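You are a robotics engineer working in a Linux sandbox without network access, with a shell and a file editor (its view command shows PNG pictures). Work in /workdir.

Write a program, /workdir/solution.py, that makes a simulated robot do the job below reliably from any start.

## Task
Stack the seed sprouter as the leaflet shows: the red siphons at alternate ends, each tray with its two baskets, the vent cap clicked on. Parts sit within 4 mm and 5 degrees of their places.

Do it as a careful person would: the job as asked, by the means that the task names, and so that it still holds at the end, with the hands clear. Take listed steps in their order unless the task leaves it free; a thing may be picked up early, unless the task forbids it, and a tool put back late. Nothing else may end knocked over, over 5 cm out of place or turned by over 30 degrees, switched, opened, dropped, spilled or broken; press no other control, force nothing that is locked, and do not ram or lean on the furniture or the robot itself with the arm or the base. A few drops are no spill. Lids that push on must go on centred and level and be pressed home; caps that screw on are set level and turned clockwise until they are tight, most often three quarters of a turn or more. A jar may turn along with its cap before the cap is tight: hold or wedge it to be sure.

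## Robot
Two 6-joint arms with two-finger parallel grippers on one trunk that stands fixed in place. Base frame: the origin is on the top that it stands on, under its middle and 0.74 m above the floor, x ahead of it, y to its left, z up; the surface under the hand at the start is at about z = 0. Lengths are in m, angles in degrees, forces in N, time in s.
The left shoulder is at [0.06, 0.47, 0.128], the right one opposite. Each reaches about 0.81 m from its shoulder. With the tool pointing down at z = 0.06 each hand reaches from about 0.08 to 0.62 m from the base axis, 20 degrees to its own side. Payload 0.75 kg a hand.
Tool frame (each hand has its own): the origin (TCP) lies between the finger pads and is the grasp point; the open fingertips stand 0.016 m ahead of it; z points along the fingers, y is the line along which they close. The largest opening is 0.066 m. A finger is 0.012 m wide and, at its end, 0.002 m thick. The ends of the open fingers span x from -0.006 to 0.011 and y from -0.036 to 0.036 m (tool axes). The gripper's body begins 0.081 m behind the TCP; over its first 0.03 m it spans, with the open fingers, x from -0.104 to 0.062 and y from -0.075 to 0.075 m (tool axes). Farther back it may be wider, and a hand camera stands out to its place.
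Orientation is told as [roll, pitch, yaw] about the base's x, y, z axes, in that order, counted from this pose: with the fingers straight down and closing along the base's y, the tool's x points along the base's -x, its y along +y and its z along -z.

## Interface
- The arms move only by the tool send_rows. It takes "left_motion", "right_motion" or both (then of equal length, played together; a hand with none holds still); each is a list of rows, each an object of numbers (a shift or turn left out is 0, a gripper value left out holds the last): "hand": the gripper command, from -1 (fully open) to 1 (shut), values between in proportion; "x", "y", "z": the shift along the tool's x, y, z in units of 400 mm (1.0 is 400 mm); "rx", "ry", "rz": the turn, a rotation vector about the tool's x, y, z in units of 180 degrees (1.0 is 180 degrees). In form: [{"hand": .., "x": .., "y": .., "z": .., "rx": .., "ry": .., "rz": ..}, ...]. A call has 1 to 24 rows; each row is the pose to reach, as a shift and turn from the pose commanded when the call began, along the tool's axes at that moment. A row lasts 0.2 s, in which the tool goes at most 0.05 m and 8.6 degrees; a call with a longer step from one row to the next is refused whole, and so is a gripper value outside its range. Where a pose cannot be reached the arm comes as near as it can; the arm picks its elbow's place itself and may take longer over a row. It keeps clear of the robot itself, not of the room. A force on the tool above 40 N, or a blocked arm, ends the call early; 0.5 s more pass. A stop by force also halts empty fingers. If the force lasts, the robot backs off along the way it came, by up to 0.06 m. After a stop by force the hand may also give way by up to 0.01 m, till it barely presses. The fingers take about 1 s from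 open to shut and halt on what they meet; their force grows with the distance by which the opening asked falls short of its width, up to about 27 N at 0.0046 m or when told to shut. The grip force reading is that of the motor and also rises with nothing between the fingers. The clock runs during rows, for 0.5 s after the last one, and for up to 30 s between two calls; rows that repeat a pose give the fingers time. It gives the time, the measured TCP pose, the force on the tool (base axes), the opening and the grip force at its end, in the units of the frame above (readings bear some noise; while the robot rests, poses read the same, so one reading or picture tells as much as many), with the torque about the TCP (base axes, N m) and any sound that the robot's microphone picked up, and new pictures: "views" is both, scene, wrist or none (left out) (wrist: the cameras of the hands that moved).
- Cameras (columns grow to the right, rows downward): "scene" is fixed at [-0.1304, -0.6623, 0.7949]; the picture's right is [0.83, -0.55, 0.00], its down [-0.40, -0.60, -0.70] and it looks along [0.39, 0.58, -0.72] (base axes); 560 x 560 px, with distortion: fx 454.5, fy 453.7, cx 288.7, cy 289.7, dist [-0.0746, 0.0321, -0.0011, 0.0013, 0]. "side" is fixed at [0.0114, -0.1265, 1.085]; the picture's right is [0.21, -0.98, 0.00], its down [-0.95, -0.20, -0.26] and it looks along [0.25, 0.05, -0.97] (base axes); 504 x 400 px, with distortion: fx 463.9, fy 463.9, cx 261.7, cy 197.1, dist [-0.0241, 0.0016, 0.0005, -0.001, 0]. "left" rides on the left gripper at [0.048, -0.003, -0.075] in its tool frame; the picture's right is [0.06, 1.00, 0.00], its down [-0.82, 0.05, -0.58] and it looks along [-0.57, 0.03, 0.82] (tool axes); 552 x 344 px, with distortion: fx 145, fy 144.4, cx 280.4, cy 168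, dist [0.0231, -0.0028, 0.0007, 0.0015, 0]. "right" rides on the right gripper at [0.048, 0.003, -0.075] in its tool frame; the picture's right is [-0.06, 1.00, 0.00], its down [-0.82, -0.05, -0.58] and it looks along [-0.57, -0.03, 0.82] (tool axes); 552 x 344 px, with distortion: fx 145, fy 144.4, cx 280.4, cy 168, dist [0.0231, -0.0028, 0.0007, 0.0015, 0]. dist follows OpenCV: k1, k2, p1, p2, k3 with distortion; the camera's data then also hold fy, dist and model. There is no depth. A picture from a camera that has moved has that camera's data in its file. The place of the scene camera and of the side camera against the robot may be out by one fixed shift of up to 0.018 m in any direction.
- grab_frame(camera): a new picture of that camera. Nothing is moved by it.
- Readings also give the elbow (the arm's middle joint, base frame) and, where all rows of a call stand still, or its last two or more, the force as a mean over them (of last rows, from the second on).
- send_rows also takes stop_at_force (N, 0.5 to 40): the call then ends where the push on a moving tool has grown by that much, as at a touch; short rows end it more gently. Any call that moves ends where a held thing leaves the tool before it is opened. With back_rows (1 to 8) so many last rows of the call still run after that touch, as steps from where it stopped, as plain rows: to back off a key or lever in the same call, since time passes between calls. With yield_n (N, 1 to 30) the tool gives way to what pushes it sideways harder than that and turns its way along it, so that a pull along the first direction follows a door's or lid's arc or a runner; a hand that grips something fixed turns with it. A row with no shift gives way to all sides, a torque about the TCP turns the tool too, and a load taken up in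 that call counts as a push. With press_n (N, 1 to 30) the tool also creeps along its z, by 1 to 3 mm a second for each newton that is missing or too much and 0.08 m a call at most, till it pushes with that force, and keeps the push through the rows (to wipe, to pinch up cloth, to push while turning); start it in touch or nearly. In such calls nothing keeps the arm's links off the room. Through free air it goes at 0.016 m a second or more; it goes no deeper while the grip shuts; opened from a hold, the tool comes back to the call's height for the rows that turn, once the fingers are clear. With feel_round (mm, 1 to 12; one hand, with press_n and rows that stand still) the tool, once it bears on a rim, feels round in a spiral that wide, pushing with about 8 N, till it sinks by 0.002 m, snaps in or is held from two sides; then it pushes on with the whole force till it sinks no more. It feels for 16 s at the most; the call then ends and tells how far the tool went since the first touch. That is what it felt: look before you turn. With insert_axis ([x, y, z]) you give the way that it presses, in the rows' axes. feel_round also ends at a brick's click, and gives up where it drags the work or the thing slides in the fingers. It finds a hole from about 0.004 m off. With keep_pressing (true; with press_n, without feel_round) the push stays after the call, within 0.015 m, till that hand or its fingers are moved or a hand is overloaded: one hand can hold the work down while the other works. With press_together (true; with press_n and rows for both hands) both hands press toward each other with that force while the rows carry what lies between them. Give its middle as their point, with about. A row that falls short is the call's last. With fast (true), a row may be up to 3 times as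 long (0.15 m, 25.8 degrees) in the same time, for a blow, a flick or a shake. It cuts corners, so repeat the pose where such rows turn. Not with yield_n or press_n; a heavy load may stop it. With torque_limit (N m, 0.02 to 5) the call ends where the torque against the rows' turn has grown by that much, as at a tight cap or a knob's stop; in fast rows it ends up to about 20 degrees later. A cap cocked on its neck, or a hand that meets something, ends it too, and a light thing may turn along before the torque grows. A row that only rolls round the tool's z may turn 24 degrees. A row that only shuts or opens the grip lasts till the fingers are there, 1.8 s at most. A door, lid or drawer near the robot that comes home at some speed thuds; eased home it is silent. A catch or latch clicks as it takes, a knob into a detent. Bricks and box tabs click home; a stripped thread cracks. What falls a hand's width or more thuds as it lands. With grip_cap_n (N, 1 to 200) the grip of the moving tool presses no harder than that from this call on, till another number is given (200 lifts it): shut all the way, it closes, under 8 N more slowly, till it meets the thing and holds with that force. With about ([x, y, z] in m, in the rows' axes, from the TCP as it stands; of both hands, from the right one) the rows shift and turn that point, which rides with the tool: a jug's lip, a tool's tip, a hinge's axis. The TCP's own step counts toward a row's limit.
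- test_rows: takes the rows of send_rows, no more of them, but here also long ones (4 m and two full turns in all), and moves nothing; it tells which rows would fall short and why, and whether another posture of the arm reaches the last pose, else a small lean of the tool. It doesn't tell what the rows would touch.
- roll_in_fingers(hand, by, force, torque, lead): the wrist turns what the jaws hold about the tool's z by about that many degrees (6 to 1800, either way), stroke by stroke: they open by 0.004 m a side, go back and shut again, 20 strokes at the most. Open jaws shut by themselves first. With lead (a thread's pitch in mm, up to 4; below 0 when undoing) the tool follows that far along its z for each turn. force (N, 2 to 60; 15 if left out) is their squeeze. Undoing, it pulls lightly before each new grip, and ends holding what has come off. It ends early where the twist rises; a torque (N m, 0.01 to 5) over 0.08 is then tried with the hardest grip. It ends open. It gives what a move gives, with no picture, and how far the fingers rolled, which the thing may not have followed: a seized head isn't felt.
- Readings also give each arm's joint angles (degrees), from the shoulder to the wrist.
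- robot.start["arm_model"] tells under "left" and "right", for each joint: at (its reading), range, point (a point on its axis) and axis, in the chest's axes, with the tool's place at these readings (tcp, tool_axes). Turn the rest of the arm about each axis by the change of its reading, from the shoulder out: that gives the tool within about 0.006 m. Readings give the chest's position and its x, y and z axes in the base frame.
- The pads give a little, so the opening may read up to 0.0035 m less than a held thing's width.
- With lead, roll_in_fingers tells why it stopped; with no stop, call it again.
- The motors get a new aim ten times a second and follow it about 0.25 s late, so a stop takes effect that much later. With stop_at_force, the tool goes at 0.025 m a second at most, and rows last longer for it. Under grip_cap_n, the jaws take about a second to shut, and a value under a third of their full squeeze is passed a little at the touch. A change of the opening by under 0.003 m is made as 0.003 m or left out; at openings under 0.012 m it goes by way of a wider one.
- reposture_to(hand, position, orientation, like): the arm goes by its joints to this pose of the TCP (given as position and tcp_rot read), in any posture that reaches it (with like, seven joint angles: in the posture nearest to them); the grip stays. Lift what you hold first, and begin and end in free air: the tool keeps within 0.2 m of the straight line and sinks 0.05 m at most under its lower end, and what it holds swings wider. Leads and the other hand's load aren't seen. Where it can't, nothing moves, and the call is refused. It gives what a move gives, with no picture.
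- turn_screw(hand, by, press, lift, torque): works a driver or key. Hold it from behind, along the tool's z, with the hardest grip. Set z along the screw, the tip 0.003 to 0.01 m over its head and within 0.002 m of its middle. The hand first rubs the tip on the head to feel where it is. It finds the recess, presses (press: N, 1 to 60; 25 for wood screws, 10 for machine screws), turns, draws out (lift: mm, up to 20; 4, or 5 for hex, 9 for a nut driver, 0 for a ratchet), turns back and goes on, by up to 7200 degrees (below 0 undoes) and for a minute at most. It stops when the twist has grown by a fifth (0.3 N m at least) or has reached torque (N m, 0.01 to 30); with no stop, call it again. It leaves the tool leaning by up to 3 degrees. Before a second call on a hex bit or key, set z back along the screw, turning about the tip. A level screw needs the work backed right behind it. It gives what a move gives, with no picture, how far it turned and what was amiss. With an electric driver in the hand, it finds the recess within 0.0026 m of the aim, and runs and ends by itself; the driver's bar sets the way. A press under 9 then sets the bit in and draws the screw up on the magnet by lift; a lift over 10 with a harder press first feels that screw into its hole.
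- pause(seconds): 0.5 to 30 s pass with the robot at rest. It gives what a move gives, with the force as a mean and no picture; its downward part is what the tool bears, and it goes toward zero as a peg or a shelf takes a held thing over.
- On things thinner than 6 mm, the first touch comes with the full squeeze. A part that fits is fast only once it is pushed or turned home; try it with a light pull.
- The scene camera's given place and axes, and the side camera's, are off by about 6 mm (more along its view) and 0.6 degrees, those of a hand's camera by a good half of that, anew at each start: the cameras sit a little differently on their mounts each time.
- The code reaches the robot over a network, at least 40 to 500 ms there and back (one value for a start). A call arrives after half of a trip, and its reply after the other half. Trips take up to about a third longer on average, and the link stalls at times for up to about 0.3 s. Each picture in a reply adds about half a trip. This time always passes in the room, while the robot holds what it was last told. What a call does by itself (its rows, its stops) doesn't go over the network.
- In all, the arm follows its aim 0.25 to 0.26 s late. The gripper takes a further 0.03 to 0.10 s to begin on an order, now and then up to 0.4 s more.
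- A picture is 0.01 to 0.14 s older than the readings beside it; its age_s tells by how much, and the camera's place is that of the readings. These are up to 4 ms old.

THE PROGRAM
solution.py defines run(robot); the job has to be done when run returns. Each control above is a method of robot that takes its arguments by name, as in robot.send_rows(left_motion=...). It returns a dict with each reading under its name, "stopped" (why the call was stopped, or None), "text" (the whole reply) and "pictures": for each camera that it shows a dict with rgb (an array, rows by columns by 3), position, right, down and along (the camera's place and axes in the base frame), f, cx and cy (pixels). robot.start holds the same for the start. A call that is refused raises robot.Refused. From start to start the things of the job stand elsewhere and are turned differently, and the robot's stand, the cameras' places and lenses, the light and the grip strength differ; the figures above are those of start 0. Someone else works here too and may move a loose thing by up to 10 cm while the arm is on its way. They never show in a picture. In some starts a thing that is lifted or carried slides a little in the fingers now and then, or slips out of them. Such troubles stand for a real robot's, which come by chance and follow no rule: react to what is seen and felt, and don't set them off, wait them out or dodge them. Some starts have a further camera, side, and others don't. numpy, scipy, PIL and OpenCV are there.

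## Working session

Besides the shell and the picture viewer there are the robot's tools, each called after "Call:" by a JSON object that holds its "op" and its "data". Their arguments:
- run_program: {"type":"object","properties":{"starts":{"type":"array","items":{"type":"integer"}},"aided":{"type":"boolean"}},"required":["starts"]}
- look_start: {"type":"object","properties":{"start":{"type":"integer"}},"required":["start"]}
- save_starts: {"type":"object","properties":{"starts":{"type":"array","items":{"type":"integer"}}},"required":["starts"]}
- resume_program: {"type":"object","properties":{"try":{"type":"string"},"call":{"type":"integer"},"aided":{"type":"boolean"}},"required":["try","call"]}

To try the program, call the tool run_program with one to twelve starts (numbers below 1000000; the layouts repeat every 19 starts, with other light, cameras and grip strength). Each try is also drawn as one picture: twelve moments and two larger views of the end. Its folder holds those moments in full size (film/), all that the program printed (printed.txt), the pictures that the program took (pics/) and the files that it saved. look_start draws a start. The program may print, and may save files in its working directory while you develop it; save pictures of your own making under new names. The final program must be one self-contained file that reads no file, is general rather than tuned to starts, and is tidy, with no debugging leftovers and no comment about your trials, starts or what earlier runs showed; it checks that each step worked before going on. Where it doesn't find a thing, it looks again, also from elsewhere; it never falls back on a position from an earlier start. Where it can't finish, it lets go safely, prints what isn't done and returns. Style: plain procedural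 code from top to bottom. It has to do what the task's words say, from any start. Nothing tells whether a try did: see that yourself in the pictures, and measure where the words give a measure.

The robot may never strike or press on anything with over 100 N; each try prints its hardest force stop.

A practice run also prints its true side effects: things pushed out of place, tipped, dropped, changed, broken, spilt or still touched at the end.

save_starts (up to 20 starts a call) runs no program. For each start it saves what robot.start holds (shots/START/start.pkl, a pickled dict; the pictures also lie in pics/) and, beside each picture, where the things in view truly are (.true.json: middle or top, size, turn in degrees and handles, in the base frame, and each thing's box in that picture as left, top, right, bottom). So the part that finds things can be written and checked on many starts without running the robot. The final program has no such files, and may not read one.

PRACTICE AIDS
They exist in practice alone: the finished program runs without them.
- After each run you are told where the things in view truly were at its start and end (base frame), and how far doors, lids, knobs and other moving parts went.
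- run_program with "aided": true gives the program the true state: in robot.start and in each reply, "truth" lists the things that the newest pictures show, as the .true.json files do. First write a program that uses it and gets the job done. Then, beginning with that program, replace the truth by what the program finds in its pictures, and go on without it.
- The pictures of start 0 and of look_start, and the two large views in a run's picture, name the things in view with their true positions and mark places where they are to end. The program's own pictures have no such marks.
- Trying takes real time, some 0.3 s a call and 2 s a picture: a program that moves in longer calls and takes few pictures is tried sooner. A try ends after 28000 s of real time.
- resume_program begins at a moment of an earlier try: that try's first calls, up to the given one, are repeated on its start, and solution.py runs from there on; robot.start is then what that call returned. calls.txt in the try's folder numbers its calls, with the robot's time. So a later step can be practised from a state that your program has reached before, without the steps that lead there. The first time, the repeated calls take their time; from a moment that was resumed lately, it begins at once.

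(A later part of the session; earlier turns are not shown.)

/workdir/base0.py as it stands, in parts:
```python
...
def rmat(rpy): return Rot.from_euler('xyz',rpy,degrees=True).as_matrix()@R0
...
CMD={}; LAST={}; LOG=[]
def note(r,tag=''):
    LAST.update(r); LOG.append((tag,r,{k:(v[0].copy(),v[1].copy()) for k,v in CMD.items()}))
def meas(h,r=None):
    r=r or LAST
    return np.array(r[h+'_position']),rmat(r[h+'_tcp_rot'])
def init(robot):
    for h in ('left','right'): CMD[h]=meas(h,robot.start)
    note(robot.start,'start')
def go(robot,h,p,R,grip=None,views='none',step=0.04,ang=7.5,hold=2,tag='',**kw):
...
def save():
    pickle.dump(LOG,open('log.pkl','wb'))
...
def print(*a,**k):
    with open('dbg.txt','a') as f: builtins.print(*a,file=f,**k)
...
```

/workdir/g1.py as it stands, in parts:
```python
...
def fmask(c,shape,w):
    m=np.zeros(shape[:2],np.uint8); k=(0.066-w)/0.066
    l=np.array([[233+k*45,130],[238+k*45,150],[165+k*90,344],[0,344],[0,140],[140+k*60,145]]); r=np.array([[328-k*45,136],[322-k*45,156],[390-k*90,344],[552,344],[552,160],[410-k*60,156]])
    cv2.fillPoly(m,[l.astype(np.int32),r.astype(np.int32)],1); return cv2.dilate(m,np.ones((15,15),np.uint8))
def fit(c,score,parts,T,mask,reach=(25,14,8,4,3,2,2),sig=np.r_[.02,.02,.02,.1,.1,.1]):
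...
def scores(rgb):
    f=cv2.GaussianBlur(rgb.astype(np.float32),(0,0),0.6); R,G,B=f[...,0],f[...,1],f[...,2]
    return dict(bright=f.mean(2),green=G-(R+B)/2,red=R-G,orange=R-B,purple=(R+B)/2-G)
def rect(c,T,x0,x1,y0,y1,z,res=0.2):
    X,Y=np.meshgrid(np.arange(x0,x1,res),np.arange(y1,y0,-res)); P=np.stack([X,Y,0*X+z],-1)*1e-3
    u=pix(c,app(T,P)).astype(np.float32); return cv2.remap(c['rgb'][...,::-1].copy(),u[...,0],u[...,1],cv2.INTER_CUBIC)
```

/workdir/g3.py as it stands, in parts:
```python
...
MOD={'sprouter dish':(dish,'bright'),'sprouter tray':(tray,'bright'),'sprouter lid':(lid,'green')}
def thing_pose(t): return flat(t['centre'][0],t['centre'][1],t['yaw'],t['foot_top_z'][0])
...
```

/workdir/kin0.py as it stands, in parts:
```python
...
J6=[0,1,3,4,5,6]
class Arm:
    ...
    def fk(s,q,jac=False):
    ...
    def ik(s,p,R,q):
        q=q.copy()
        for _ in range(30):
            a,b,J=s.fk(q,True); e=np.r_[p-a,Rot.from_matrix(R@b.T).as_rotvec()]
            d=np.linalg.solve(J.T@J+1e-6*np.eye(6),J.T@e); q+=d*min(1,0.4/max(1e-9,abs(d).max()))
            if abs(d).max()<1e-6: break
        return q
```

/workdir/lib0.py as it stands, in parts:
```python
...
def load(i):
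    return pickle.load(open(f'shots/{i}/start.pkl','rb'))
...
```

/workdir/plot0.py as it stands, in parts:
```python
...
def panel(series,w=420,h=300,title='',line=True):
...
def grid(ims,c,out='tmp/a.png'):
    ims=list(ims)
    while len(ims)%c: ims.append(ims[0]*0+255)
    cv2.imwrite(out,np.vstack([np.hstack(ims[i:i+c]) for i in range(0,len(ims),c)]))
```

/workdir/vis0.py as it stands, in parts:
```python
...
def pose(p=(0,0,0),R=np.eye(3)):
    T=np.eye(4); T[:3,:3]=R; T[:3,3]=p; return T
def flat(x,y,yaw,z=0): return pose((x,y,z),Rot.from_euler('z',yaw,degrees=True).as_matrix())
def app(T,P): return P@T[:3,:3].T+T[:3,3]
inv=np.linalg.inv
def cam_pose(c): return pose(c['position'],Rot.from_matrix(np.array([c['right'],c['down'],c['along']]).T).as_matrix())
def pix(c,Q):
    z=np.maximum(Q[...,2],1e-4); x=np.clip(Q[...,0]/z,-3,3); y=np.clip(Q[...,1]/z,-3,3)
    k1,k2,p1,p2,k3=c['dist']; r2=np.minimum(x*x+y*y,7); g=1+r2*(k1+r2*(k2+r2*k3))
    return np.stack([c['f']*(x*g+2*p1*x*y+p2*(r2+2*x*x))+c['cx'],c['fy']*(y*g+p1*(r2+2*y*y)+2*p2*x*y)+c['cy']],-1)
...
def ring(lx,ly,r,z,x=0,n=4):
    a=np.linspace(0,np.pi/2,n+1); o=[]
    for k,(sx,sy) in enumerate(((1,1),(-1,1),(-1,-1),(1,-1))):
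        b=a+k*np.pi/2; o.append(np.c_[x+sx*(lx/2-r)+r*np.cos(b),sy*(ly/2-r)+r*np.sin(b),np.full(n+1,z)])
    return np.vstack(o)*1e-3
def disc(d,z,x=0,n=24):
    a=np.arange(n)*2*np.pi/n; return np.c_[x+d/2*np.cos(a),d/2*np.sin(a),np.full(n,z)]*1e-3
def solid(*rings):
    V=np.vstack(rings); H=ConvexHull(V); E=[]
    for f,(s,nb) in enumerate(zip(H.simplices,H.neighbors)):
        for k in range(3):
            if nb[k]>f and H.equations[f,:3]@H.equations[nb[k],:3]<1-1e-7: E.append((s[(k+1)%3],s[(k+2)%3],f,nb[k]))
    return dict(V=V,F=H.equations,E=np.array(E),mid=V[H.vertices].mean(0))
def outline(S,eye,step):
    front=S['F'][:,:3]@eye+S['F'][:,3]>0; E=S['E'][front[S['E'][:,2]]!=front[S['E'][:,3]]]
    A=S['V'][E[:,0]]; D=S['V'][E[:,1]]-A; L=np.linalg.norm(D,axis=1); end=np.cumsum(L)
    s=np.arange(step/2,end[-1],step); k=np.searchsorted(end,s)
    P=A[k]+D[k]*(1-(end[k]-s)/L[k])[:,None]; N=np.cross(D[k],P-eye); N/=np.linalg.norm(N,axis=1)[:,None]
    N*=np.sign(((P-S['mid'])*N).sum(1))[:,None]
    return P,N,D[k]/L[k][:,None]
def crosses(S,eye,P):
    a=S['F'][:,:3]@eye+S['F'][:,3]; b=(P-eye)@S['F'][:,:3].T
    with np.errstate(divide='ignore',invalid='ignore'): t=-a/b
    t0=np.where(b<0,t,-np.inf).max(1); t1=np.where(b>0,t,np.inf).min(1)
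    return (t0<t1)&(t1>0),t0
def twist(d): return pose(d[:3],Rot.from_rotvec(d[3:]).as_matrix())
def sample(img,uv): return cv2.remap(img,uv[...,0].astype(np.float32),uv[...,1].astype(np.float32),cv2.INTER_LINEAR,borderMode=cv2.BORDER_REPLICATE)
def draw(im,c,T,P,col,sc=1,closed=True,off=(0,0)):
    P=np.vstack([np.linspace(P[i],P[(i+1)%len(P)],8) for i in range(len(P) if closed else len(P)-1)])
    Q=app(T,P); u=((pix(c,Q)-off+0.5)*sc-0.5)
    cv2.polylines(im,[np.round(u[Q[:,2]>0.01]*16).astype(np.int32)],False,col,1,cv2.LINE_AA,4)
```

```bash
cd /workdir; cat > ex5.py <<'E'
def qgo(robot,A,Q,n=1,hold=1,tag='',**kw):
    for h in Q:
        p,R=A[h].fk(Q[h]); p0,Rc=CMD[h]
        d=Rc.T@(p-p0)/0.4; w=Rot.from_matrix(Rc.T@R).as_rotvec()/np.pi
        kw[h+'_motion']=[dict(zip(['x','y','z','rx','ry','rz'],map(float,np.r_[d,w]*min(1,i/n)))) for i in range(1,n+hold+1)]
        CMD[h]=(p,R)
    r=robot.send_rows(**kw); note(r,tag); return r
def run(robot):
    init(robot)
    A={h:Arm(robot.start,h) for h in CMD}
    Q={}
    for h,p in (('left',[0.28,0.1,0.15]),('right',[0.25,-0.25,0.15])):
        r=robot.reposture_to(hand=h,position=p,orientation=[0,0,0]); CMD[h]=(np.array(p),rmat([0,0,0])); note(r,'rep')
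        Q[h]=A[h].ik(*CMD[h],np.radians(np.array(r[h+'_joint angles'])[J6]))
    def step(d,n,hold,tag,**kw):
        for h in Q: Q[h]=Q[h]+np.radians(d)
        qgo(robot,A,Q,n,hold,tag,**kw)
    step(np.ones(6)*2,2,1,'pre')
    for i in range(30): step(np.ones(6)*0.02,1,0,'s0.02')
    for i in range(30): step(np.ones(6)*0.08,1,0,'s0.08')
    for i in range(20): step(np.array([0,0,0.3,0,-0.3,0]),1,0,'only24')
    step(-np.ones(6)*3,2,1,'pre')
    for i in range(20): step(-np.array([.3,.1,.3,.3,-.3,.3]),8,0,'slow')
    for i in range(12): step(-np.array([.3,.1,.3,.3,-.3,.3])*0.5,1,12,'long')
    rng=np.random.default_rng(0)
    for i in range(70):
        for h,s in (('left',1),('right',-1)):
            while True:
                az=rng.uniform(0.5,1.0); r=rng.uniform(0.25,0.62); p=np.array([0.06+r*np.cos(az),s*(0.47-r*np.sin(az)),rng.uniform(0.13,0.25)])
                t=rng.uniform(0,30); R=rmat([0,-t,rng.uniform(-50,50)-s*20])
                q=A[h].ik(p,R,Q[h]); a,b=A[h].fk(q)
                if np.linalg.norm(a-p)<1e-4 and q[2]>0.35 and q[1]<1.1 and p[1]*s>0.12 and (h=='left' or p[0]<0.36) and q[4]>0.5: break
            go(robot,h,p,R,hold=1,tag='glob'+h)
    save()
E
cat base0.py kin0.py ex5.py > solution.py
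```

```text
(no output)
```

Call:
{"op": "run_program", "data": {"starts": [8]}}

```text
start 8: the program ran to its end; ended at 432 s after 256 calls; force stops 0; side effects: none; picture: runs/008_start8/film.png
truly, at the start (base frame, m): sprouter dish middle [0.341, -0.022, 0.026], turned -89.0 degrees; sprouter tray middle [0.198, 0.21, 0.023], turned -171.0 degrees; siphon cap middle [0.196, 0.046, 0.015], turned -120.0 degrees; green seed basket middle [0.501, 0.265, 0.015], turned 19.0 degrees; green seed basket middle [0.531, 0.156, 0.015], turned -6.0 degrees; sprouter tray middle [0.108, -0.232, 0.023], turned 45.0 degrees; siphon cap middle [0.24, 0.008, 0.015], turned -88.0 degrees; orange seed basket middle [0.59, 0.048, 0.015], turned 132.0 degrees; orange seed basket middle [0.45, -0.078, 0.015], turned -5.0 degrees; sprouter tray middle [0.371, 0.186, 0.023], turned -85.0 degrees; siphon cap middle [0.16, -0.013, 0.015], turned -138.0 degrees; purple seed basket middle [0.491, -0.25, 0.015], turned 158.0 degrees; purple seed basket middle [0.424, -0.407, 0.015], turned 67.0 degrees; sprouter lid middle [0.372, -0.238, 0.014], turned -92.0 degrees; vent cap middle [0.254, -0.18, 0.011], turned 84.0 degrees; sprouter leaflet middle [0.657, -0.279, 0.133], turned -90.0 degrees
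truly, at the end (base frame, m): sprouter dish middle [0.341, -0.022, 0.026], turned -89.0 degrees; sprouter tray middle [0.198, 0.21, 0.023], turned -171.0 degrees; siphon cap middle [0.196, 0.046, 0.015], turned -120.0 degrees; green seed basket middle [0.501, 0.265, 0.015], turned 19.0 degrees; green seed basket middle [0.531, 0.156, 0.015], turned -6.0 degrees; sprouter tray middle [0.108, -0.232, 0.023], turned 45.0 degrees; siphon cap middle [0.24, 0.008, 0.015], turned -88.0 degrees; orange seed basket middle [0.59, 0.048, 0.015], turned 132.0 degrees; orange seed basket middle [0.45, -0.078, 0.015], turned -5.0 degrees; sprouter tray middle [0.371, 0.186, 0.023], turned -85.0 degrees; siphon cap middle [0.16, -0.013, 0.015], turned -138.0 degrees; purple seed basket middle [0.491, -0.25, 0.015], turned 158.0 degrees; purple seed basket middle [0.424, -0.407, 0.015], turned 67.0 degrees; sprouter lid middle [0.372, -0.238, 0.014], turned -92.0 degrees; vent cap middle [0.254, -0.18, 0.011], turned 84.0 degrees; sprouter leaflet middle [0.657, -0.279, 0.133], turned -90.0 degrees
```

```bash
cd /workdir; cat > a5.py <<'E'
from kin0 import *; from base0 import *; from plot0 import *
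from builtins import print
np.set_printoptions(precision=2,suppress=True,linewidth=200)
L=pickle.load(open(f'runs/008_start8/log.pkl','rb')); st=L[0][1]; D={}
print(sum('out of reach' in r['text'] for _,r,_ in L))
for h in ['left','right']:
    A=Arm(st,h); o=[]
    for tag,r,c in L:
        qr=np.radians(np.array(r[h+'_joint angles'])[J6]); p,R=meas(h,r)
        o.append((tag,np.degrees(A.ik(p,R,qr)),np.degrees(A.ik(*c[h],qr)),p))
    D[h]=o
ims=[]
for j in range(6):
    S=[]
    for k,o in D.items():
        x=[x for x in o if x[0] in('s0.02','s0.08','only24','slow','long','pre')]; S.append((range(len(x)),[a[2][j]-a[1][j] for a in x]))
    ims.append(panel(S,title=f'j{j} lag',w=560,h=250))
for j in range(6):
    S=[]
    for k,o in D.items():
        ii=[i for i,x in enumerate(o) if x[0]=='glob'+k and abs(o[i][1][j]-o[i-1][1][j])>2]
        for sg in (1,-1):
            jj=[i for i in ii if (o[i][1][j]-o[i-1][1][j])*sg>0]
            S.append(([np.hypot(o[i][3][0]-0.06,abs(o[i][3][1])-0.47) for i in jj],[o[i][2][j]-o[i][1][j] for i in jj]))
    ims.append(panel(S,title=f'j{j} lag vs r',line=False,w=560,h=250))
grid(ims,3)
E
python3 a5.py
```

```text
0
```

View /workdir/tmp/a.png

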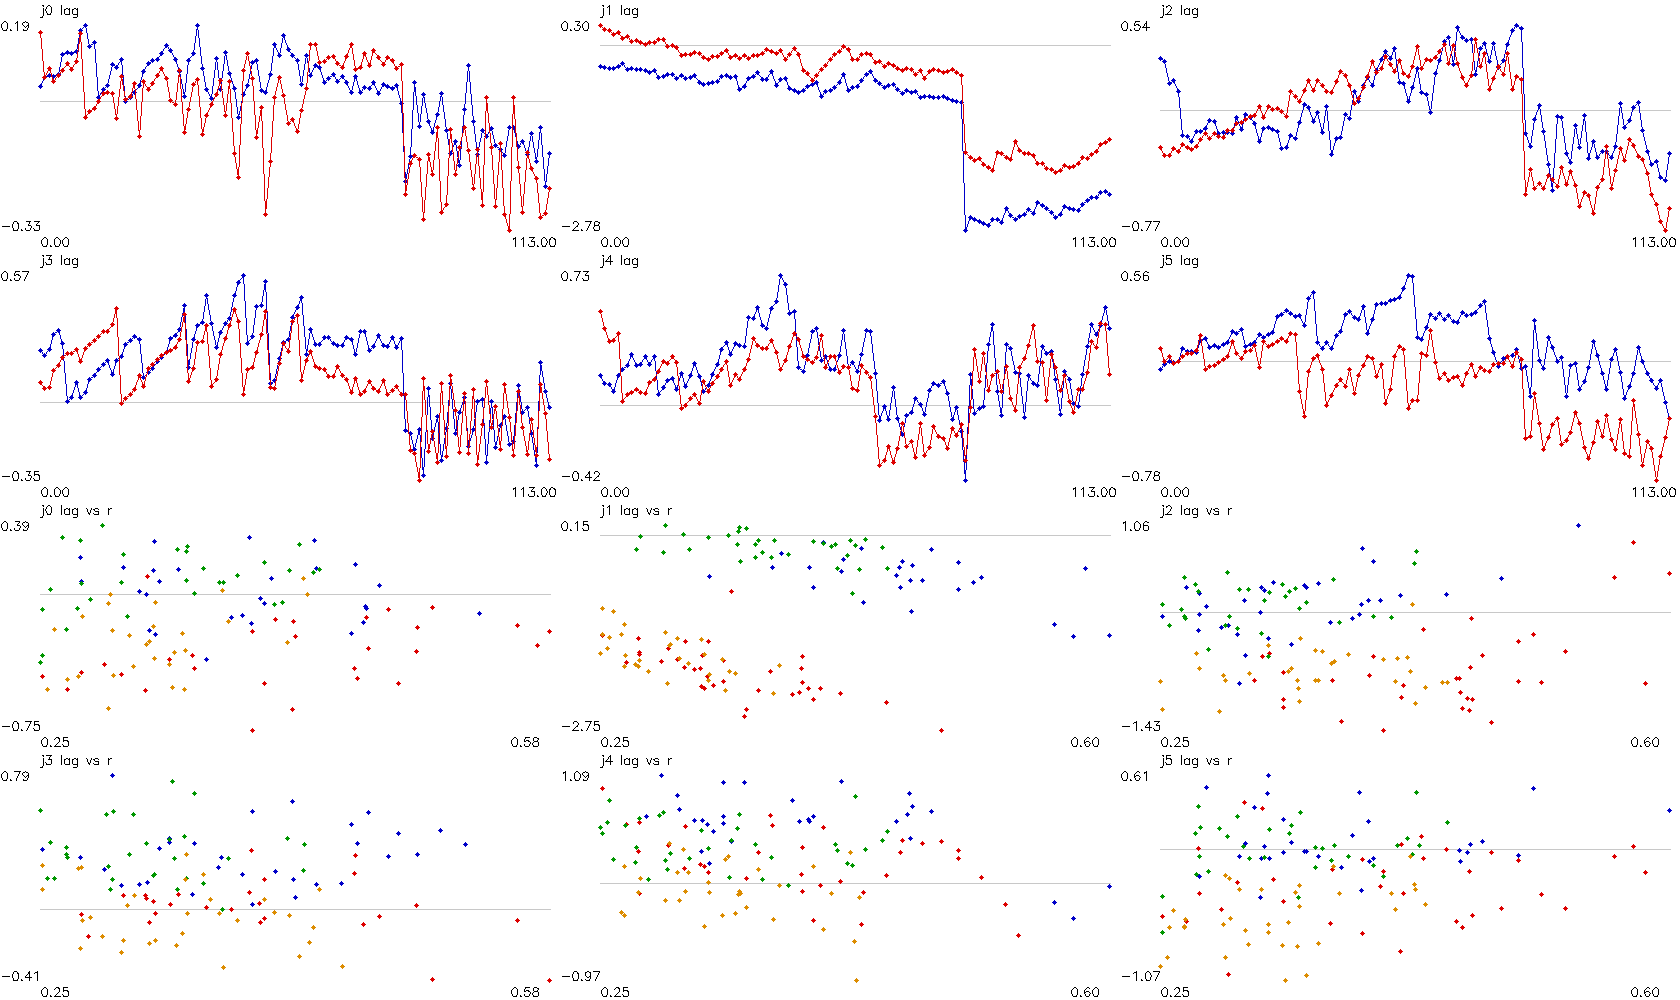

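```bash
cd /workdir; cat > g5.py <<'E'
from g3 import *
dish=[solid(ring(176,92,5,52),ring(176,92,5,51.5))]; MOD['sprouter dish']=(dish,'bright')
DATA={}
for s in (0,10):
    L=pickle.load(open(f'runs/007_start{s}/log.pkl','rb')); TT=L[0][1]['truth']
    for h in ('left','right'):
        E=None; out=[]; A=Arm(L[0][1],h); rec=[]
        for i,(tag,r,_) in enumerate(L):
            if tag not in ('loc'+h,'down'+h,'glob'+h) or (s==10 and i>99): continue
            c=r['pictures'][h]; C=cam_pose(c); H=pose(*base0.meas(h,r))
            cand=[t for t in r['truth'] if t['name'] in MOD]; t=min(cand,key=lambda t:np.linalg.norm(np.array(t['centre'])[:2]-H[:2,3]))
            W=thing_pose(t); m,k=MOD[t['name']]; best=None
            if tag[0]=='g': 
                C1=pose(C[:3,3]+E2[0],E2[1]@C[:3,:3])
            else: C1=C if E is None else C@E
            T,res=fit(c,scores(c['rgb'])[k],m,inv(C1)@W,fmask(c,c['rgb'].shape,r[h+'_width']),reach=(30,20,14,8,4,3,2,2) if E is None or tag[0]=='g' else (12,8,4,3,2,2))
            Ct=W@inv(T); Ht=Ct@inv(C)@H
            if tag[0]!='g': E=inv(C)@Ct; E2=(Ct[:3,3]-C[:3,3],Ct[:3,:3]@C[:3,:3].T)
            out.append(np.r_[len(res),np.percentile(abs(res),85),(Ht[:3,3]-H[:3,3])*1e3,Rot.from_matrix(Ht[:3,:3]@H[:3,:3].T).as_rotvec(degrees=True)])
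            q=A.ik(H[:3,3],H[:3,:3],np.radians(np.array(r[h+'_joint angles'])[J6])); qp=np.radians(np.array(L[i-1][1][h+'_joint angles'])[J6])
            rec.append((tag,t['name'],q,q-qp,out[-1],H))
        DATA[s,h]=(A,rec)
        out=np.array(out); print(s,h,'mean',out[:20].mean(0),'sd',out[:20].std(0)); print(out[20:28:2])
        if s==0 and h=='left': print(np.c_[out[:12],np.degrees([x[3] for x in rec[:12]]).round(0)]); print(np.c_[out[28:],np.degrees([x[2] for x in rec[28:]]).round(0)])
pickle.dump(DATA,open('tmp/cal.pkl','wb'))
E
python3 g5.py
```

```text
Traceback (most recent call last):
  File "/workdir/g5.py", line 10, in <module>
    c=r['pictures'][h]; C=cam_pose(c); H=pose(*base0.meas(h,r))
      ~~~~~~~~~~~~~^^^
KeyError: 'left'
```

```bash
cd /workdir; sed -i "s/or (s==10 and i>99): continue/or (s==10 and i>99) or h not in r['pictures']: continue/" g5.py; python3 g5.py
```

```text
0 left mean [223.     0.4   -2.91  -0.48   6.35  -3.31   3.3    1.32] sd [30.61  0.07  0.89  1.73  0.51  0.89  0.29  0.22]
[[276.     0.35  -2.59   1.3    6.02  -3.53   3.61   0.32]
 [262.     0.35  -3.3    0.4    6.43  -3.37   3.33   0.7 ]
 [251.     0.36  -3.68   0.22   6.57  -3.54   3.2    0.97]
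 [241.     0.36  -3.8    0.12   7.01  -3.59   2.9    1.27]]
[[194.     0.45  -2.36   0.57   5.8   -4.29   3.55   1.73   0.    -0.    14.    -1.   -11.    -0.  ]
 [240.     0.5   -1.86  -2.24   6.1   -2.21   3.51   1.48  -1.     0.    -4.     3.     0.    -1.  ]
 [223.     0.36  -3.84  -1.37   6.37  -3.12   3.08   1.49   2.    -0.     5.    -3.    -2.     1.  ]
 [248.     0.39  -3.38   0.58   6.26  -3.67   3.18   1.19   0.     0.    -5.     1.     3.     2.  ]
 [184.     0.39  -2.35   0.98   6.2   -4.     3.58   1.38  -1.     0.     2.    -1.    -2.    -1.  ]
 [258.     0.36  -3.22   1.74   6.5   -4.29   3.34   1.05   1.     3.    -8.     1.     6.     0.  ]
 [239.     0.35  -3.35  -0.77   7.28  -3.44   2.88   1.46   0.    -4.    10.     1.    -8.     0.  ]
 [259.     0.39  -3.92   1.96   7.07  -4.25   3.12   1.15  -0.     2.    -8.    -1.     6.    -1.  ]
 [242.     0.39  -4.11  -0.98   6.47  -3.2    2.84   1.29   1.    -1.     7.    -2.    -3.     1.  ]
 [246.     0.35  -3.9    2.08   7.    -4.17   3.08   0.96   0.     4.   -11.     2.     6.    -1.  ]
 [250.     0.36  -3.51   1.12   7.14  -3.99   3.25   0.93  -0.     0.     0.     0.    -1.    -1.  ]
 [242.     0.35  -4.26  -0.41   6.69  -3.4    2.9    1.19   0.    -2.     7.    -3.    -3.     1.  ]]
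[[ 269.      0.34   -3.69    1.91    6.72   -3.71    3.22    0.51   67.     41.     45.      3.    101.     86.  ]
 [ 262.      0.35   -4.19   -0.11    5.95   -3.28    3.07    1.16   71.     35.     60.     -4.     83.     60.  ]
 [ 294.      0.24   -3.65   -2.19    7.17   -2.78    3.8     0.66   69.     36.     49.      2.     92.     22.  ]
 [ 268.      0.3    -4.93   -1.51   19.75   -1.77    3.94    1.24   78.    -25.    125.      4.     76.    175.  ]
 [ 329.      1.38  -13.49   -4.67   32.8    -1.9    -1.62    2.3    75.    -14.    119.      3.     81.     90.  ]
 [ 233.      0.3   -11.47   -4.74    6.35   -1.74    3.92    2.44   82.    -14.    125.      1.     66.    -17.  ]
 [ 318.      1.12   -6.84   45.11   22.97  -20.87    0.85    2.46   48.      1.     98.     -5.     82.     44.  ]
 [ 278.      0.34    0.76   -3.77    5.1    -3.87    2.17    2.21   40.      4.    101.      9.     77.     38.  ]
 [ 233.      0.15   -2.22   -3.31    3.07   -4.3     3.55    1.9    50.      0.    101.     -6.     74.      1.  ]
 [ 226.      0.22   -3.29   -2.24    7.28   -2.55    4.35   -0.02   73.     44.     32.      1.    101.     -1.  ]
 [ 297.      0.2    -1.83   -4.39    6.4    -2.01    4.22   -0.35   74.     53.     15.     -2.    113.     18.  ]
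 [ 312.      0.31   -2.11   -1.22    7.73   -2.79    3.75    0.44   70.     38.     43.      5.     95.     45.  ]
 [ 179.      0.21   -3.03   -4.66   10.82   -2.95    6.4     2.86   62.    -11.    123.     -4.     65.    -32.  ]
 [ 158.      0.3    45.81  -16.78   23.04   -3.51   24.33    3.11   49.    -13.    123.      6.     66.     47.  ]
 [ 191.      0.2    -9.84   -6.27    5.67   -2.51    3.69    2.82   62.    -11.    124.     -2.     66.    -73.  ]
 [ 283.      0.22    0.15    1.1     5.5    -4.42    1.63    1.68   39.     19.     76.      3.     81.     63.  ]
 [ 160.      0.15   -2.37   -3.08    5.77   -3.91    3.23    2.12   46.     23.     79.     -2.     79.    -89.  ]
 [ 282.      0.39   -2.57   -3.77    6.03   -3.35    2.34    1.88   42.     20.     85.      3.     72.   -175.  ]]
0 right mean [165.35   0.39   6.47  -2.64  -3.08  -0.63   0.65   1.59] sd [39.38  0.28  0.64  1.53  0.5   0.86  0.25  0.18]
[[289.     0.35   5.49  -1.01  -2.73  -1.32   0.51   1.54]
 [278.     0.39   4.21  -2.5   -2.11  -0.8   -0.17   1.41]
 [264.     0.42   4.29  -1.93  -1.91  -1.13  -0.42   1.45]
 [253.     0.41   4.97  -2.4   -2.37  -0.86  -0.04   1.4 ]]
10 left mean [176.25   0.44   3.05  -5.97  -4.18   1.41  -0.84  -0.67] sd [48.94  0.33  1.2   2.55  0.8   1.33  0.46  0.35]
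[[290.     0.41   2.92  -4.09  -4.76   0.6   -0.75  -0.66]
 [274.     0.51   2.73  -4.7   -4.21   0.79  -0.71  -0.59]
 [258.     0.52   2.52  -3.24  -4.07   0.11  -0.86  -0.83]
 [249.     0.48   1.45  -3.71  -3.39   0.21  -1.43  -0.73]]
10 right mean [170.1    0.74  -0.71   8.6   -1.42  -1.29  -0.48  -4.65] sd [17.12  0.36  1.46  5.54  1.49  2.79  0.78  0.64]
[[279.     1.65   8.06  -8.07  -3.75   7.     3.87  -3.33]
 [199.     1.19   2.73  17.09  -4.95  -4.96   0.61  -3.9 ]
 [177.     1.02   0.73  12.92  -2.69  -3.46  -0.07  -4.1 ]
 [178.     1.72  -2.08  12.14  -1.42  -3.54  -1.78  -5.06]]
```

```bash
cd /workdir; cat > ba.py <<'E'
from g1 import *
from kin0 import *; import base0, sys
SH={'dish':(lambda d:[ring(d[0],d[1],d[2],d[3]),ring(d[0],d[1],d[2],d[3]-.5)],[176,92,5,52],[2,2,3,.3]),
 'tray':(lambda d:[ring(d[0],d[1],d[2],d[3]),ring(d[0],d[1],d[2],d[4]),ring(d[5],d[6],3,0)],[176,92,5,46,5,168,84],[.1,.3,3,.3,2,3,3]),
 'lid':(lambda d:[ring(d[0],d[1],d[2],d[3]),ring(d[0],d[1],d[2],d[4]),ring(168,84,3,0)],[176,92,5,8,5],[.3,.3,3,3,1]),
 'basket':(lambda d:[ring(d[0],d[1],d[2],d[3]),ring(d[4],d[5],d[2],0)],[55,83,5,14,54,82],[.3,.3,3,5,4,4]),
 'siphon':(lambda d:[disc(d[0],0),disc(d[1],d[2]),disc(d[3],d[4])],[19,18.5,25,14,29],[.3,2,3,3,.3]),
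 'vent':(lambda d:[disc(d[0],0),disc(d[1],d[2])],[32,31,21],[.5,2,.3])}
def kind(n): return [k for k in SH if k in n][0]
def chan(n): return 'red' if 'siphon' in n else 'green' if 'lid' in n else n.split()[0] if 'basket' in n else 'bright'
def outline2(S,eye,step):
    front=S['F'][:,:3]@eye+S['F'][:,3]>0; E=S['E'][front[S['E'][:,2]]!=front[S['E'][:,3]]]
    A=S['V'][E[:,0]]; D=S['V'][E[:,1]]-A; L=np.linalg.norm(D,axis=1); end=np.cumsum(L)
    s=np.arange(step/2,end[-1],step); k=np.searchsorted(end,s); return E[k,0],E[k,1],(1-(end[k]-s)/L[k])[:,None]
def corr(c,score,S,T,mask,L,occ):
    eye=inv(T)[:3,3]; P,N,D=outline(S,eye,0.002); a,b,w=outline2(S,eye,0.002)
    Q=app(T,P); u=pix(c,Q); t=pix(c,app(T,P+D*1e-4))-u; n=np.c_[t[:,1],-t[:,0]]; n/=np.linalg.norm(n,axis=1)[:,None]+1e-12
    n*=np.sign(((pix(c,app(T,P+N*1e-4))-u)*n).sum(1))[:,None]
    ok=(u[:,0]>3)&(u[:,0]<548)&(u[:,1]>3)&(u[:,1]<340)&(Q[:,2]>0.02)&(np.linalg.norm(Q,axis=1)<0.36)
    for O,To in occ:
        for k in (0,0.004): ok&=~crosses(O,inv(To)[:3,3],app(inv(To)@T,P+N*k))[0]
    if ok.sum()<8: return None
    u,n,a,b,w=u[ok],n[ok],a[ok],b[ok],w[ok]
    s=np.arange(-L-1,L+1.01,0.25); uv=u[:,None]+s[:,None]*n[:,None]; pr=sample(score,uv); g=pr[:,:-4]-pr[:,4:]; s=s[2:-2]
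    k=(g*np.exp(-.5*(s/L)**2))[:,2:-2].argmax(1)+2; i=np.arange(len(k)); A,B,C=g[i,k-2],g[i,k],g[i,k+2]
    off=s[k]+0.5*np.clip(0.5*(A-C)/(A-2*B+C-1e-9),-1,1)
    ok=(B>max(4,0.3*np.percentile(B,70)))&(sample(mask.astype(np.float32),u[:,None])[:,0]==0)
    return (a[ok],b[ok],w[ok],(u+off[:,None]*n)[ok],n[ok]) if ok.sum()>=8 else None
def bundle(views,things,dims=None,reach=(12,8,5,3,2,2,1.5,1.5),free=True):
    dims=dims or {k:np.array(v[1],float) for k,v in SH.items()}; nv=len(views); X=[np.array([t['centre'][0],t['centre'][1],t['yaw']],float) for t in things]; X0=[x.copy() for x in X]
    o=nv*6; oi=[o+3*i for i in range(len(X))]; o+=3*len(X); di={}
    for k in SH: di[k]=o; o+=len(dims[k])
    bi={k:o+i for i,k in enumerate(('bright','green','red','orange','purple'))}; o+=5; bias={k:0. for k in bi}
    for L in reach:
        sol={k:solid(*SH[k][0](dims[k])) for k in SH}; sol2=dict(sol,dish=solid(ring(176,92,5,52),ring(200,116,12,8),ring(200,116,12,0)))
        Vd={k:[np.vstack(SH[k][0](dims[k]+0.01*e)) for e in np.eye(len(dims[k]))] for k in SH}
        Hs=np.zeros((o,o)); g=np.zeros(o); st={}
        for iv,v in enumerate(views):
            c=v['c']; Ci=inv(v['C']); Ts=[Ci@flat(*x) for x in X]; v['res']=[]
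            for it,t in enumerate(things):
                k=kind(t['name']); ch=chan(t['name'])
                if np.linalg.norm(Ts[it][:3,3])>0.42: continue
                m=corr(c,v['s'][ch],sol[k],Ts[it],v['m'],L,[(sol2[kind(things[j]['name'])],Ts[j]) for j in range(len(X)) if j!=it and np.linalg.norm(X[j][:2]-X[it][:2])<0.25])
                if m is None: continue
                a,b,w,tg,n=m; f=lambda T,V:((pix(c,app(T,V[a]*(1-w)+V[b]*w))-tg)*n).sum(1)
                V=sol[k]['V']; r=f(Ts[it],V); J=[(f(inv(twist(e*1e-5))@Ts[it],V)-r)/1e-5 for e in np.eye(6)]+[(f(Ci@flat(*(X[it]+e*1e-5)),V)-r)/1e-5 for e in np.eye(3)]+[(f(Ts[it],W)-r)/0.01 for W in Vd[k]]+[r*0+1]
                r=r+bias[ch]; J=np.array(J).T; idx=np.r_[iv*6+np.arange(6),oi[it]+np.arange(3),di[k]+np.arange(len(dims[k])),bi[ch]]; W=1/(1+(r/max(.3,L/6))**2)/0.5**2
                Hs[np.ix_(idx,idx)]+=J.T@(J*W[:,None]); g[idx]+=J.T@(W*r); st.setdefault(k,[]).append(r); v['res'].append(r)
            Hs[iv*6:iv*6+6,iv*6:iv*6+6]+=np.diag(1/np.r_[[.01]*3,[.05]*3]**2)
        for i in range(len(X)):
            s=1/np.array([.0003,.0003,.3])**2; Hs[oi[i]:oi[i]+3,oi[i]:oi[i]+3]+=np.diag(s); g[oi[i]:oi[i]+3]+=s*(X[i]-X0[i])
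        for k in SH:
            s=1/np.array(SH[k][2])**2*(1 if L<4 and free else 1e6); j=slice(di[k],di[k]+len(s)); Hs[j,j]+=np.diag(s)
            if L<4 and free: g[j]+=s*(dims[k]-SH[k][1])
        for k in bi: Hs[bi[k],bi[k]]+=1e1 if L<4 else 1e9
        d=-np.linalg.solve(Hs,g); Cv=inv(Hs)
        for iv,v in enumerate(views): v['C']=v['C']@twist(d[iv*6:iv*6+6]); v['sd']=np.sqrt(np.diag(Cv)[iv*6:iv*6+6])
        for i in range(len(X)): X[i]+=d[oi[i]:oi[i]+3]
        for k in SH: dims[k]=dims[k]+d[di[k]:di[k]+len(dims[k])]
        for k in bi: bias[k]+=d[bi[k]]
    for k in st: r=np.concatenate(st[k]); print(k,dims[k],len(r),np.percentile(abs(r),[50,85]))
    print({k:round(v,2) for k,v in bias.items()}); return X,dims
if __name__=='__main__':
  DATA={}
  for s,E0 in ((0,dict(left=[-3,-1,6,-3.3,3,1.3],right=[5,-2.5,-2.5,-.8,0,1.5])),(10,dict(left=[2.5,-5,-4,1,-1,-.7],right=[-3,3.5,.4,1.4,-1.7,-5.2]))):
    L=pickle.load(open(f'runs/007_start{s}/log.pkl','rb')); TT=[t for t in L[0][1]['truth'] if 'leaf' not in t['name']]; views=[]
    for h in ('left','right'):
        A=Arm(L[0][1],h); e=np.array(E0[h])
        for i,(tag,r,_) in enumerate(L):
            if tag not in ('loc'+h,'down'+h,'glob'+h) or (s==10 and i>99) or h not in r['pictures']: continue
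            c=r['pictures'][h]; C=cam_pose(c); H=pose(*base0.meas(h,r)); Ht=pose(H[:3,3]+e[:3]*1e-3,Rot.from_rotvec(e[3:],degrees=True).as_matrix()@H[:3,:3])
            q=A.ik(H[:3,3],H[:3,:3],np.radians(np.array(r[h+'_joint angles'])[J6])); qp=np.radians(np.array(L[i-1][1][h+'_joint angles'])[J6])
            views.append(dict(c=c,C=Ht@inv(H)@C,M=inv(H)@C,H=H,s=scores(c['rgb']),m=fmask(c,c['rgb'].shape,r[h+'_width']),tag=tag,h=h,q=q,dq=q-qp,A=A))
    bundle(views,TT,reach=(14,10,8,6,5,3,2,2,1.5,1.5))
    DATA[s]=[{k:v[k] for k in v if k not in ('c','s','m')} for v in views]
  pickle.dump(DATA,open('tmp/cal.pkl','wb'))
E
time python3 ba.py; cat > ba2.py <<'E'
from ba import *
D=pickle.load(open('tmp/cal.pkl','rb'))
for s in D:
  for h in ('left','right'):
    V=[v for v in D[s] if v['h']==h]; o=[]
    for v in V:
        H=v['H']; Ht=v['C']@inv(v['M']); o.append(np.r_[np.percentile(abs(np.concatenate(v['res'])),85),np.degrees(v['sd'][3:].max()),(Ht[:3,3]-H[:3,3])*1e3,Rot.from_matrix(Ht[:3,:3]@H[:3,:3].T).as_rotvec(degrees=True),np.degrees(v['dq']).round(0)])
    o=np.array(o); print(s,h,o[:20,:8].mean(0),o[:20,:8].std(0))
    if s==0 and h=='left': print(o[:14]); print(o[20:28])
E
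python3 ba2.py
```

```text
dish [174.97  90.8    4.44  49.28] 12244 [0.14 0.38]
basket [55.36 83.49  7.47 12.1  51.75 78.19] 19824 [0.24 0.61]
tray [175.85  91.56   5.75  43.25   4.86 165.23  86.65] 9863 [0.14 0.4 ]
lid [176.67  92.73   7.04   4.65   4.08] 8998 [0.15 0.44]
siphon [19.19 19.2  24.15 12.32 28.56] 1472 [0.2  0.55]
vent [32.13 29.89 19.46] 633 [0.23 0.52]
{'bright': np.float64(0.25), 'green': np.float64(0.01), 'red': np.float64(-0.16), 'orange': np.float64(0.11), 'purple': np.float64(0.01)}
dish [175.79  91.77   5.78  50.24] 9562 [0.15 0.42]
tray [175.78  91.8    6.09  44.62   6.91 167.88  84.73] 9882 [0.13 0.34]
basket [57.07 83.53  7.45 13.61 48.35 78.27] 13348 [0.21 0.56]
lid [177.29  92.42   6.69   5.91   5.76] 4986 [0.17 0.39]
siphon [19.19 19.41 24.5  13.87 28.79] 739 [0.17 0.41]
vent [31.83 30.94 20.56] 151 [0.18 0.42]
{'bright': np.float64(0.21), 'green': np.float64(0.02), 'red': np.float64(-0.09), 'orange': np.float64(-0.07), 'purple': np.float64(-0.42)}
0 left [ 0.5   0.04 -2.35  0.01  3.16 -3.28  3.43  1.28] [0.09 0.   0.36 0.48 0.25 0.07 0.09 0.19]
[[  0.8    0.04  -1.96  -0.91   2.95  -3.19   3.51   1.61   0.    -0.    14.    -1.   -11.    -0.  ]
 [  0.57   0.04  -1.74   0.42   3.06  -3.32   3.37   1.28  -1.     0.    -4.     3.     0.    -1.  ]
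 [  0.51   0.04  -2.91  -0.65   2.94  -3.16   3.37   1.58   2.    -0.     5.    -3.    -2.     1.  ]
 [  0.41   0.04  -2.41   0.46   2.87  -3.29   3.44   1.17   0.     0.    -5.     1.     3.     2.  ]
 [  0.51   0.04  -2.33   0.2    3.24  -3.3    3.47   1.34  -1.     0.     2.    -1.    -2.    -1.  ]
 [  0.41   0.04  -2.41   0.35   3.    -3.31   3.44   0.99   1.     3.    -8.     1.     6.     0.  ]
 [  0.44   0.04  -2.26  -0.31   3.79  -3.34   3.3    1.52   0.    -4.    10.     1.    -8.     0.  ]
 [  0.39   0.04  -2.83   0.48   3.55  -3.28   3.39   1.09  -0.     2.    -8.    -1.     6.    -1.  ]
 [  0.5    0.03  -2.85  -0.41   2.91  -3.15   3.44   1.39   1.    -1.     7.    -2.    -3.     1.  ]
 [  0.46   0.04  -2.53   0.58   3.3   -3.18   3.56   0.96   0.     4.   -11.     2.     6.    -1.  ]
 [  0.45   0.04  -2.36   0.33   3.57  -3.31   3.56   0.97  -0.     0.     0.     0.    -1.    -1.  ]
 [  0.47   0.04  -3.01  -0.05   3.12  -3.23   3.42   1.28   0.    -2.     7.    -3.    -3.     1.  ]
 [  0.46   0.04  -2.     0.18   3.27  -3.29   3.39   1.31  -2.    -0.     0.     3.    -3.    -1.  ]
 [  0.56   0.04  -2.12  -0.69   3.08  -3.36   3.4    1.45  -0.    -1.     3.     0.    -0.    -3.  ]]
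[[  0.48   0.05  -1.66   1.51   2.8   -3.38   3.75   0.38   1.    -0.   -12.    -1.    14.     1.  ]
 [  0.51   0.05  -2.17   1.2    3.13  -3.32   3.66   0.54   0.    -1.     3.    -0.    -3.     0.  ]
 [  0.44   0.04  -2.03   0.79   3.22  -3.27   3.66   0.73   0.    -0.     3.    -0.    -3.    -0.  ]
 [  0.49   0.04  -2.31   0.71   3.34  -3.26   3.66   0.9    0.    -1.     3.    -0.    -3.     0.  ]
 [  0.5    0.04  -2.48   0.28   3.32  -3.26   3.56   1.04  -0.    -0.     2.    -0.    -2.     0.  ]
 [  0.42   0.03  -2.52  -0.01   3.49  -3.19   3.53   1.18   0.    -0.     2.    -0.    -2.    -0.  ]
 [  0.49   0.04  -2.48   0.23   3.51  -3.32   3.45   1.33  -0.    -0.     2.    -0.    -2.    -0.  ]
 [  0.51   0.04  -2.64  -0.35   3.57  -3.17   3.39   1.45  -0.    -0.     2.    -0.    -2.     0.  ]]
0 right [ 0.53  0.04  6.87 -1.79 -6.3  -0.85  0.79  1.44] [0.11 0.   0.49 0.32 0.23 0.14 0.12 0.08]
10 left [ 0.46  0.04  2.9  -4.46 -5.71  0.98 -0.88 -0.24] [0.09 0.01 0.38 0.23 0.26 0.07 0.1  0.07]
10 right [ 0.38  0.08 -2.5   4.04 -1.6   1.47 -1.01 -4.8 ] [0.04 0.01 0.16 0.4  0.48 0.18 0.09 0.04]
real	0m51.222s
user	0m52.970s
sys	0m0.588s
```

```bash
cd /workdir; cat > ba3.py <<'E'
from ba import *
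D=pickle.load(open('tmp/cal.pkl','rb'))
def frames(A,q):
    R=np.eye(3); t=np.zeros(3); o=[]
    for i in range(6):
        p=R@A.pt[i]+t; ax=R@A.ax[i]; Ri=Rot.from_rotvec(A.ax[i]*(q[i]-A.q0[i])).as_matrix(); t=t+R@(A.pt[i]-Ri@A.pt[i]); R=R@Ri; o.append((p,ax,R.copy()))
    return o,R@A.p+t,R@A.R
def feats(v):
    F,p,R=frames(v['A'],v['q']); G={k:[] for k in ('off','tilt','base','tool','grav','back','sin','shift')}
    rot=lambda a,c:np.r_[np.cross(a,p-c)*1e3,np.degrees(a)]*np.pi/180
    for j,(c,ax,Rj) in enumerate(F):
        G['off'].append(rot(ax,c)); G['back'].append(rot(ax,c)*np.clip(v['dq'][j]/0.01,-1,1))
        G['sin']+=[rot(ax,c)*np.sin(v['q'][j]),rot(ax,c)*np.cos(v['q'][j])]
        for k in range(3): G['tilt'].append(rot(Rj[:,k],c)); G['shift'].append(np.r_[Rj[:,k],0,0,0])
        G['grav'].append(rot(ax,c)*np.cross((F[4][0]*0.5+p*0.5)-c,[0,0,-1])@np.eye(6)*(np.cross((F[4][0]*0.5+p*0.5)-c,[0,0,-1])@ax)/0.4 if False else rot(ax,c)*(np.cross((F[4][0]*0.5+p*0.5)-c,[0,0,-1])@ax)/0.4)
    for k in range(3): G['base']+=[rot(np.eye(3)[k],F[0][0]),np.eye(6)[k]]; G['tool'].append(np.r_[R[:,k],0,0,0])
    return {k:np.array(x).T for k,x in G.items()}
sets=[]
for s in D:
  for h in ('left','right'):
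    V=[v for v in D[s] if v['h']==h and np.percentile(abs(np.concatenate(v['res'])),85)<0.9 and np.degrees(v['sd'][3:].max())<0.2]
    Y=[]
    for v in V:
        H=v['H']; Ht=v['C']@inv(v['M']); Y.append(np.r_[(Ht[:3,3]-H[:3,3])*1e3,Rot.from_matrix(Ht[:3,:3]@H[:3,:3].T).as_rotvec(degrees=True)])
    sets.append((V,[feats(v) for v in V],np.array(Y)))
keys=list(sets[0][1][0])
def nll(x,show=False):
    sg=np.exp(x); tot=0
    for V,F,Y in sets:
        Ph={k:np.vstack([f[k] for f in F]) for k in keys}
        K=sum(Ph[k]@Ph[k].T*sg[i]**2 for i,k in enumerate(keys))+np.diag(np.tile(np.repeat(sg[-2:],3),len(V))**2)
        y=Y.ravel(); Ki=inv(K); tot+=y@Ki@y/2+np.linalg.slogdet(K)[1]/2
        if show:
            a=Ki@y; e=np.array([np.linalg.solve(Ki[6*i:6*i+6,6*i:6*i+6],a[6*i:6*i+6]) for i in range(len(V))]); g=np.array([v['tag'][0]=='g' for v in V])
            print(len(V),'loo loc',e[~g].std(0),'glob',e[g].std(0) if g.any() else '','raw',Y[g].std(0) if g.any() else '')
            for k in ('back','grav','off'): print('  ',k,Ph[k].T@a*sg[keys.index(k)]**2)
    return tot
from scipy.optimize import minimize
r=minimize(nll,np.log([1,1,.5,2,.5,.1,.3,1,.4,.1]),method='L-BFGS-B',options=dict(maxiter=25),bounds=[(-5,3)]*10); print(dict(zip(keys+['np','nr'],np.exp(r.x).round(2).tolist()))); nll(r.x,True)
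E
python3 ba3.py
```

```text
{'off': 1.58, 'tilt': 0.17, 'base': 2.38, 'tool': 2.99, 'grav': 0.06, 'back': 0.01, 'sin': 0.08, 'shift': 0.58, 'np': 0.37, 'nr': 0.13}
45 loo loc [0.25 0.24 0.26 0.06 0.1  0.03] glob [0.52 0.41 0.5  0.21 0.21 0.15] raw [3.31 2.1  1.36 0.57 0.75 0.91]
   back [ 0.   -0.   -0.02 -0.01  0.   -0.  ]
   grav [0.   0.01 0.01 0.   0.   0.  ]
   off [-0.43  0.25 -0.76  3.88 -0.44 -0.51]
46 loo loc [0.48 0.3  0.19 0.12 0.11 0.06] glob [0.55 1.22 0.39 0.34 0.16 0.2 ] raw [2.37 3.43 0.65 0.34 0.27 0.2 ]
   back [ 0.   -0.01 -0.01 -0.01 -0.   -0.  ]
   grav [ 0.   -0.01 -0.01  0.    0.    0.  ]
   off [-0.06 -0.16  0.13  0.59  0.81 -1.71]
45 loo loc [0.36 0.2  0.19 0.08 0.1  0.07] glob [0.42 0.66 0.33 0.26 0.17 0.12] raw [2.36 2.55 0.58 0.34 0.21 0.15]
   back [ 0.    0.   -0.01 -0.01 -0.   -0.01]
   grav [ 0.    0.02 -0.    0.   -0.   -0.  ]
   off [ 0.04 -0.29 -0.61 -0.87  0.67 -0.07]
29 loo loc [0.15 0.37 0.4  0.12 0.05 0.04] glob [0. 0. 0. 0. 0. 0.] raw [0. 0. 0. 0. 0. 0.]
   back [ 0.01 -0.01 -0.01 -0.01 -0.   -0.  ]
   grav [ 0.   -0.    0.01  0.    0.   -0.  ]
   off [ 0.15  0.81 -0.15 -0.24 -1.61  5.01]
```

```bash
cd /workdir; cat > g6.py <<'E'
from ba import *; from plot0 import *
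L=pickle.load(open('runs/004_start0/log.pkl','rb')); L6=pickle.load(open('runs/006_start0/log.pkl','rb'))
tray=solid(ring(176,92,6,45.5),ring(176,92,6,5),ring(168,84,3,0)); W=flat(0.293,0.247,-90); V=[]
for r in [L[2][1],L[3][1],L[4][1],L[5][1],L6[35][1],L6[37][1]]:
    c=r['pictures']['left']; C=cam_pose(c); C=pose(C[:3,3]+[0.001,0,0.005],Rot.from_rotvec([-4,2,3],degrees=True).as_matrix()@C[:3,:3])
    T,res=fit(c,scores(c['rgb'])['bright'],[tray],inv(C)@W,fmask(c,c['rgb'].shape,r['left_width']),reach=(10,6,4,3,2,2),sig=np.r_[.01,.01,.01,.02,.02,.02]); V.append((c,T)); print(inv(T)[:3,3]*1e3)
ims=[]
for z,x0,x1 in ((33,-40,-10),(12,25,50),(25,55,77),(45.5,-92,-75)):
    S=[]
    for c,T in V:
        im=rect(c,T,x0,x1,*((-1,1) if z==25 else (5,25)),z,0.1).mean((0,2)); S.append((np.arange(len(im))*0.1+x0,im-im.mean()))
    ims.append(panel(S,w=900,h=380,title=f'z={z}'))
    for k in range(x0,x1+1,1): cv2.line(ims[-1],(int(40+(k-x0)/(x1-x0-.1)*850),350 if k%5 else 30),(int(40+(k-x0)/(x1-x0-.1)*850),360),(150,150,150))
grid(ims,2)
# basket, cap, lid overlays
ims=[]
bk=solid(ring(55,83,6,13),ring(55,83,6,2),ring(52,80,5,0)); lid=solid(ring(176,92,6,7),ring(176,92,6,5))
for r,h,W,S,ch,e,ov in [(L[7][1],'left',flat(.44,.113,-90),bk,'green',[-3,2,1],0),(L[8][1],'left',flat(.44,.113,-90),bk,'green',[-3,2,1],0),(L6[42][1],'right',flat(.373,.011,-99),bk,'orange',[-.8,.8,1.4],0),(L6[43][1],'right',flat(.44,.113,-90),bk,'green',[-.8,.8,1.4],0),(L[15][1],'right',flat(.244,-.275,-83),lid,'green',[-.8,.8,1.4],1),(L[0][1],'right',flat(.244,-.275,-83),lid,'green',[-.8,.8,1.4],1)]:
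    c=r['pictures'][h]; C=cam_pose(c); C=pose(C[:3,3],Rot.from_rotvec(e,degrees=True).as_matrix()@C[:3,:3])
    T,res=fit(c,scores(c['rgb'])[ch],[S],inv(C)@W,fmask(c,c['rgb'].shape,r[h+'_width']),reach=(20,14,10,6,4,3,2,2),sig=np.r_[.01,.01,.01,.02,.02,.02])
    u=pix(c,app(T,np.array([0,0,.015]))); x0=int(max(u[0]-60,0)); y0=int(max(u[1]-50,0)); sc=5
    im=cv2.resize(c['rgb'][y0:y0+100,x0:x0+120,::-1],None,fx=sc,fy=sc,interpolation=cv2.INTER_CUBIC)
    for P in ([ring(55,83,6,13),ring(52,80,5,0),ring(6,24,2,30),ring(6,24,2,8)],[disc(22,27),disc(22,7),ring(176,92,6,7)])[ov]: draw(im,c,T,P,(255,255,0),sc,off=(x0,y0))
    ims.append(im)
grid(ims,3,'tmp/b.png')
E
python3 g6.py
```

```text
[  6.49 -10.47 174.62]
[ 38.79 -11.99 152.02]
[-17.39 -10.12 143.53]
[-30.14  -5.77 141.8 ]
[-21.45 -47.56 148.71]
[-20.78 -46.31 108.14]
```

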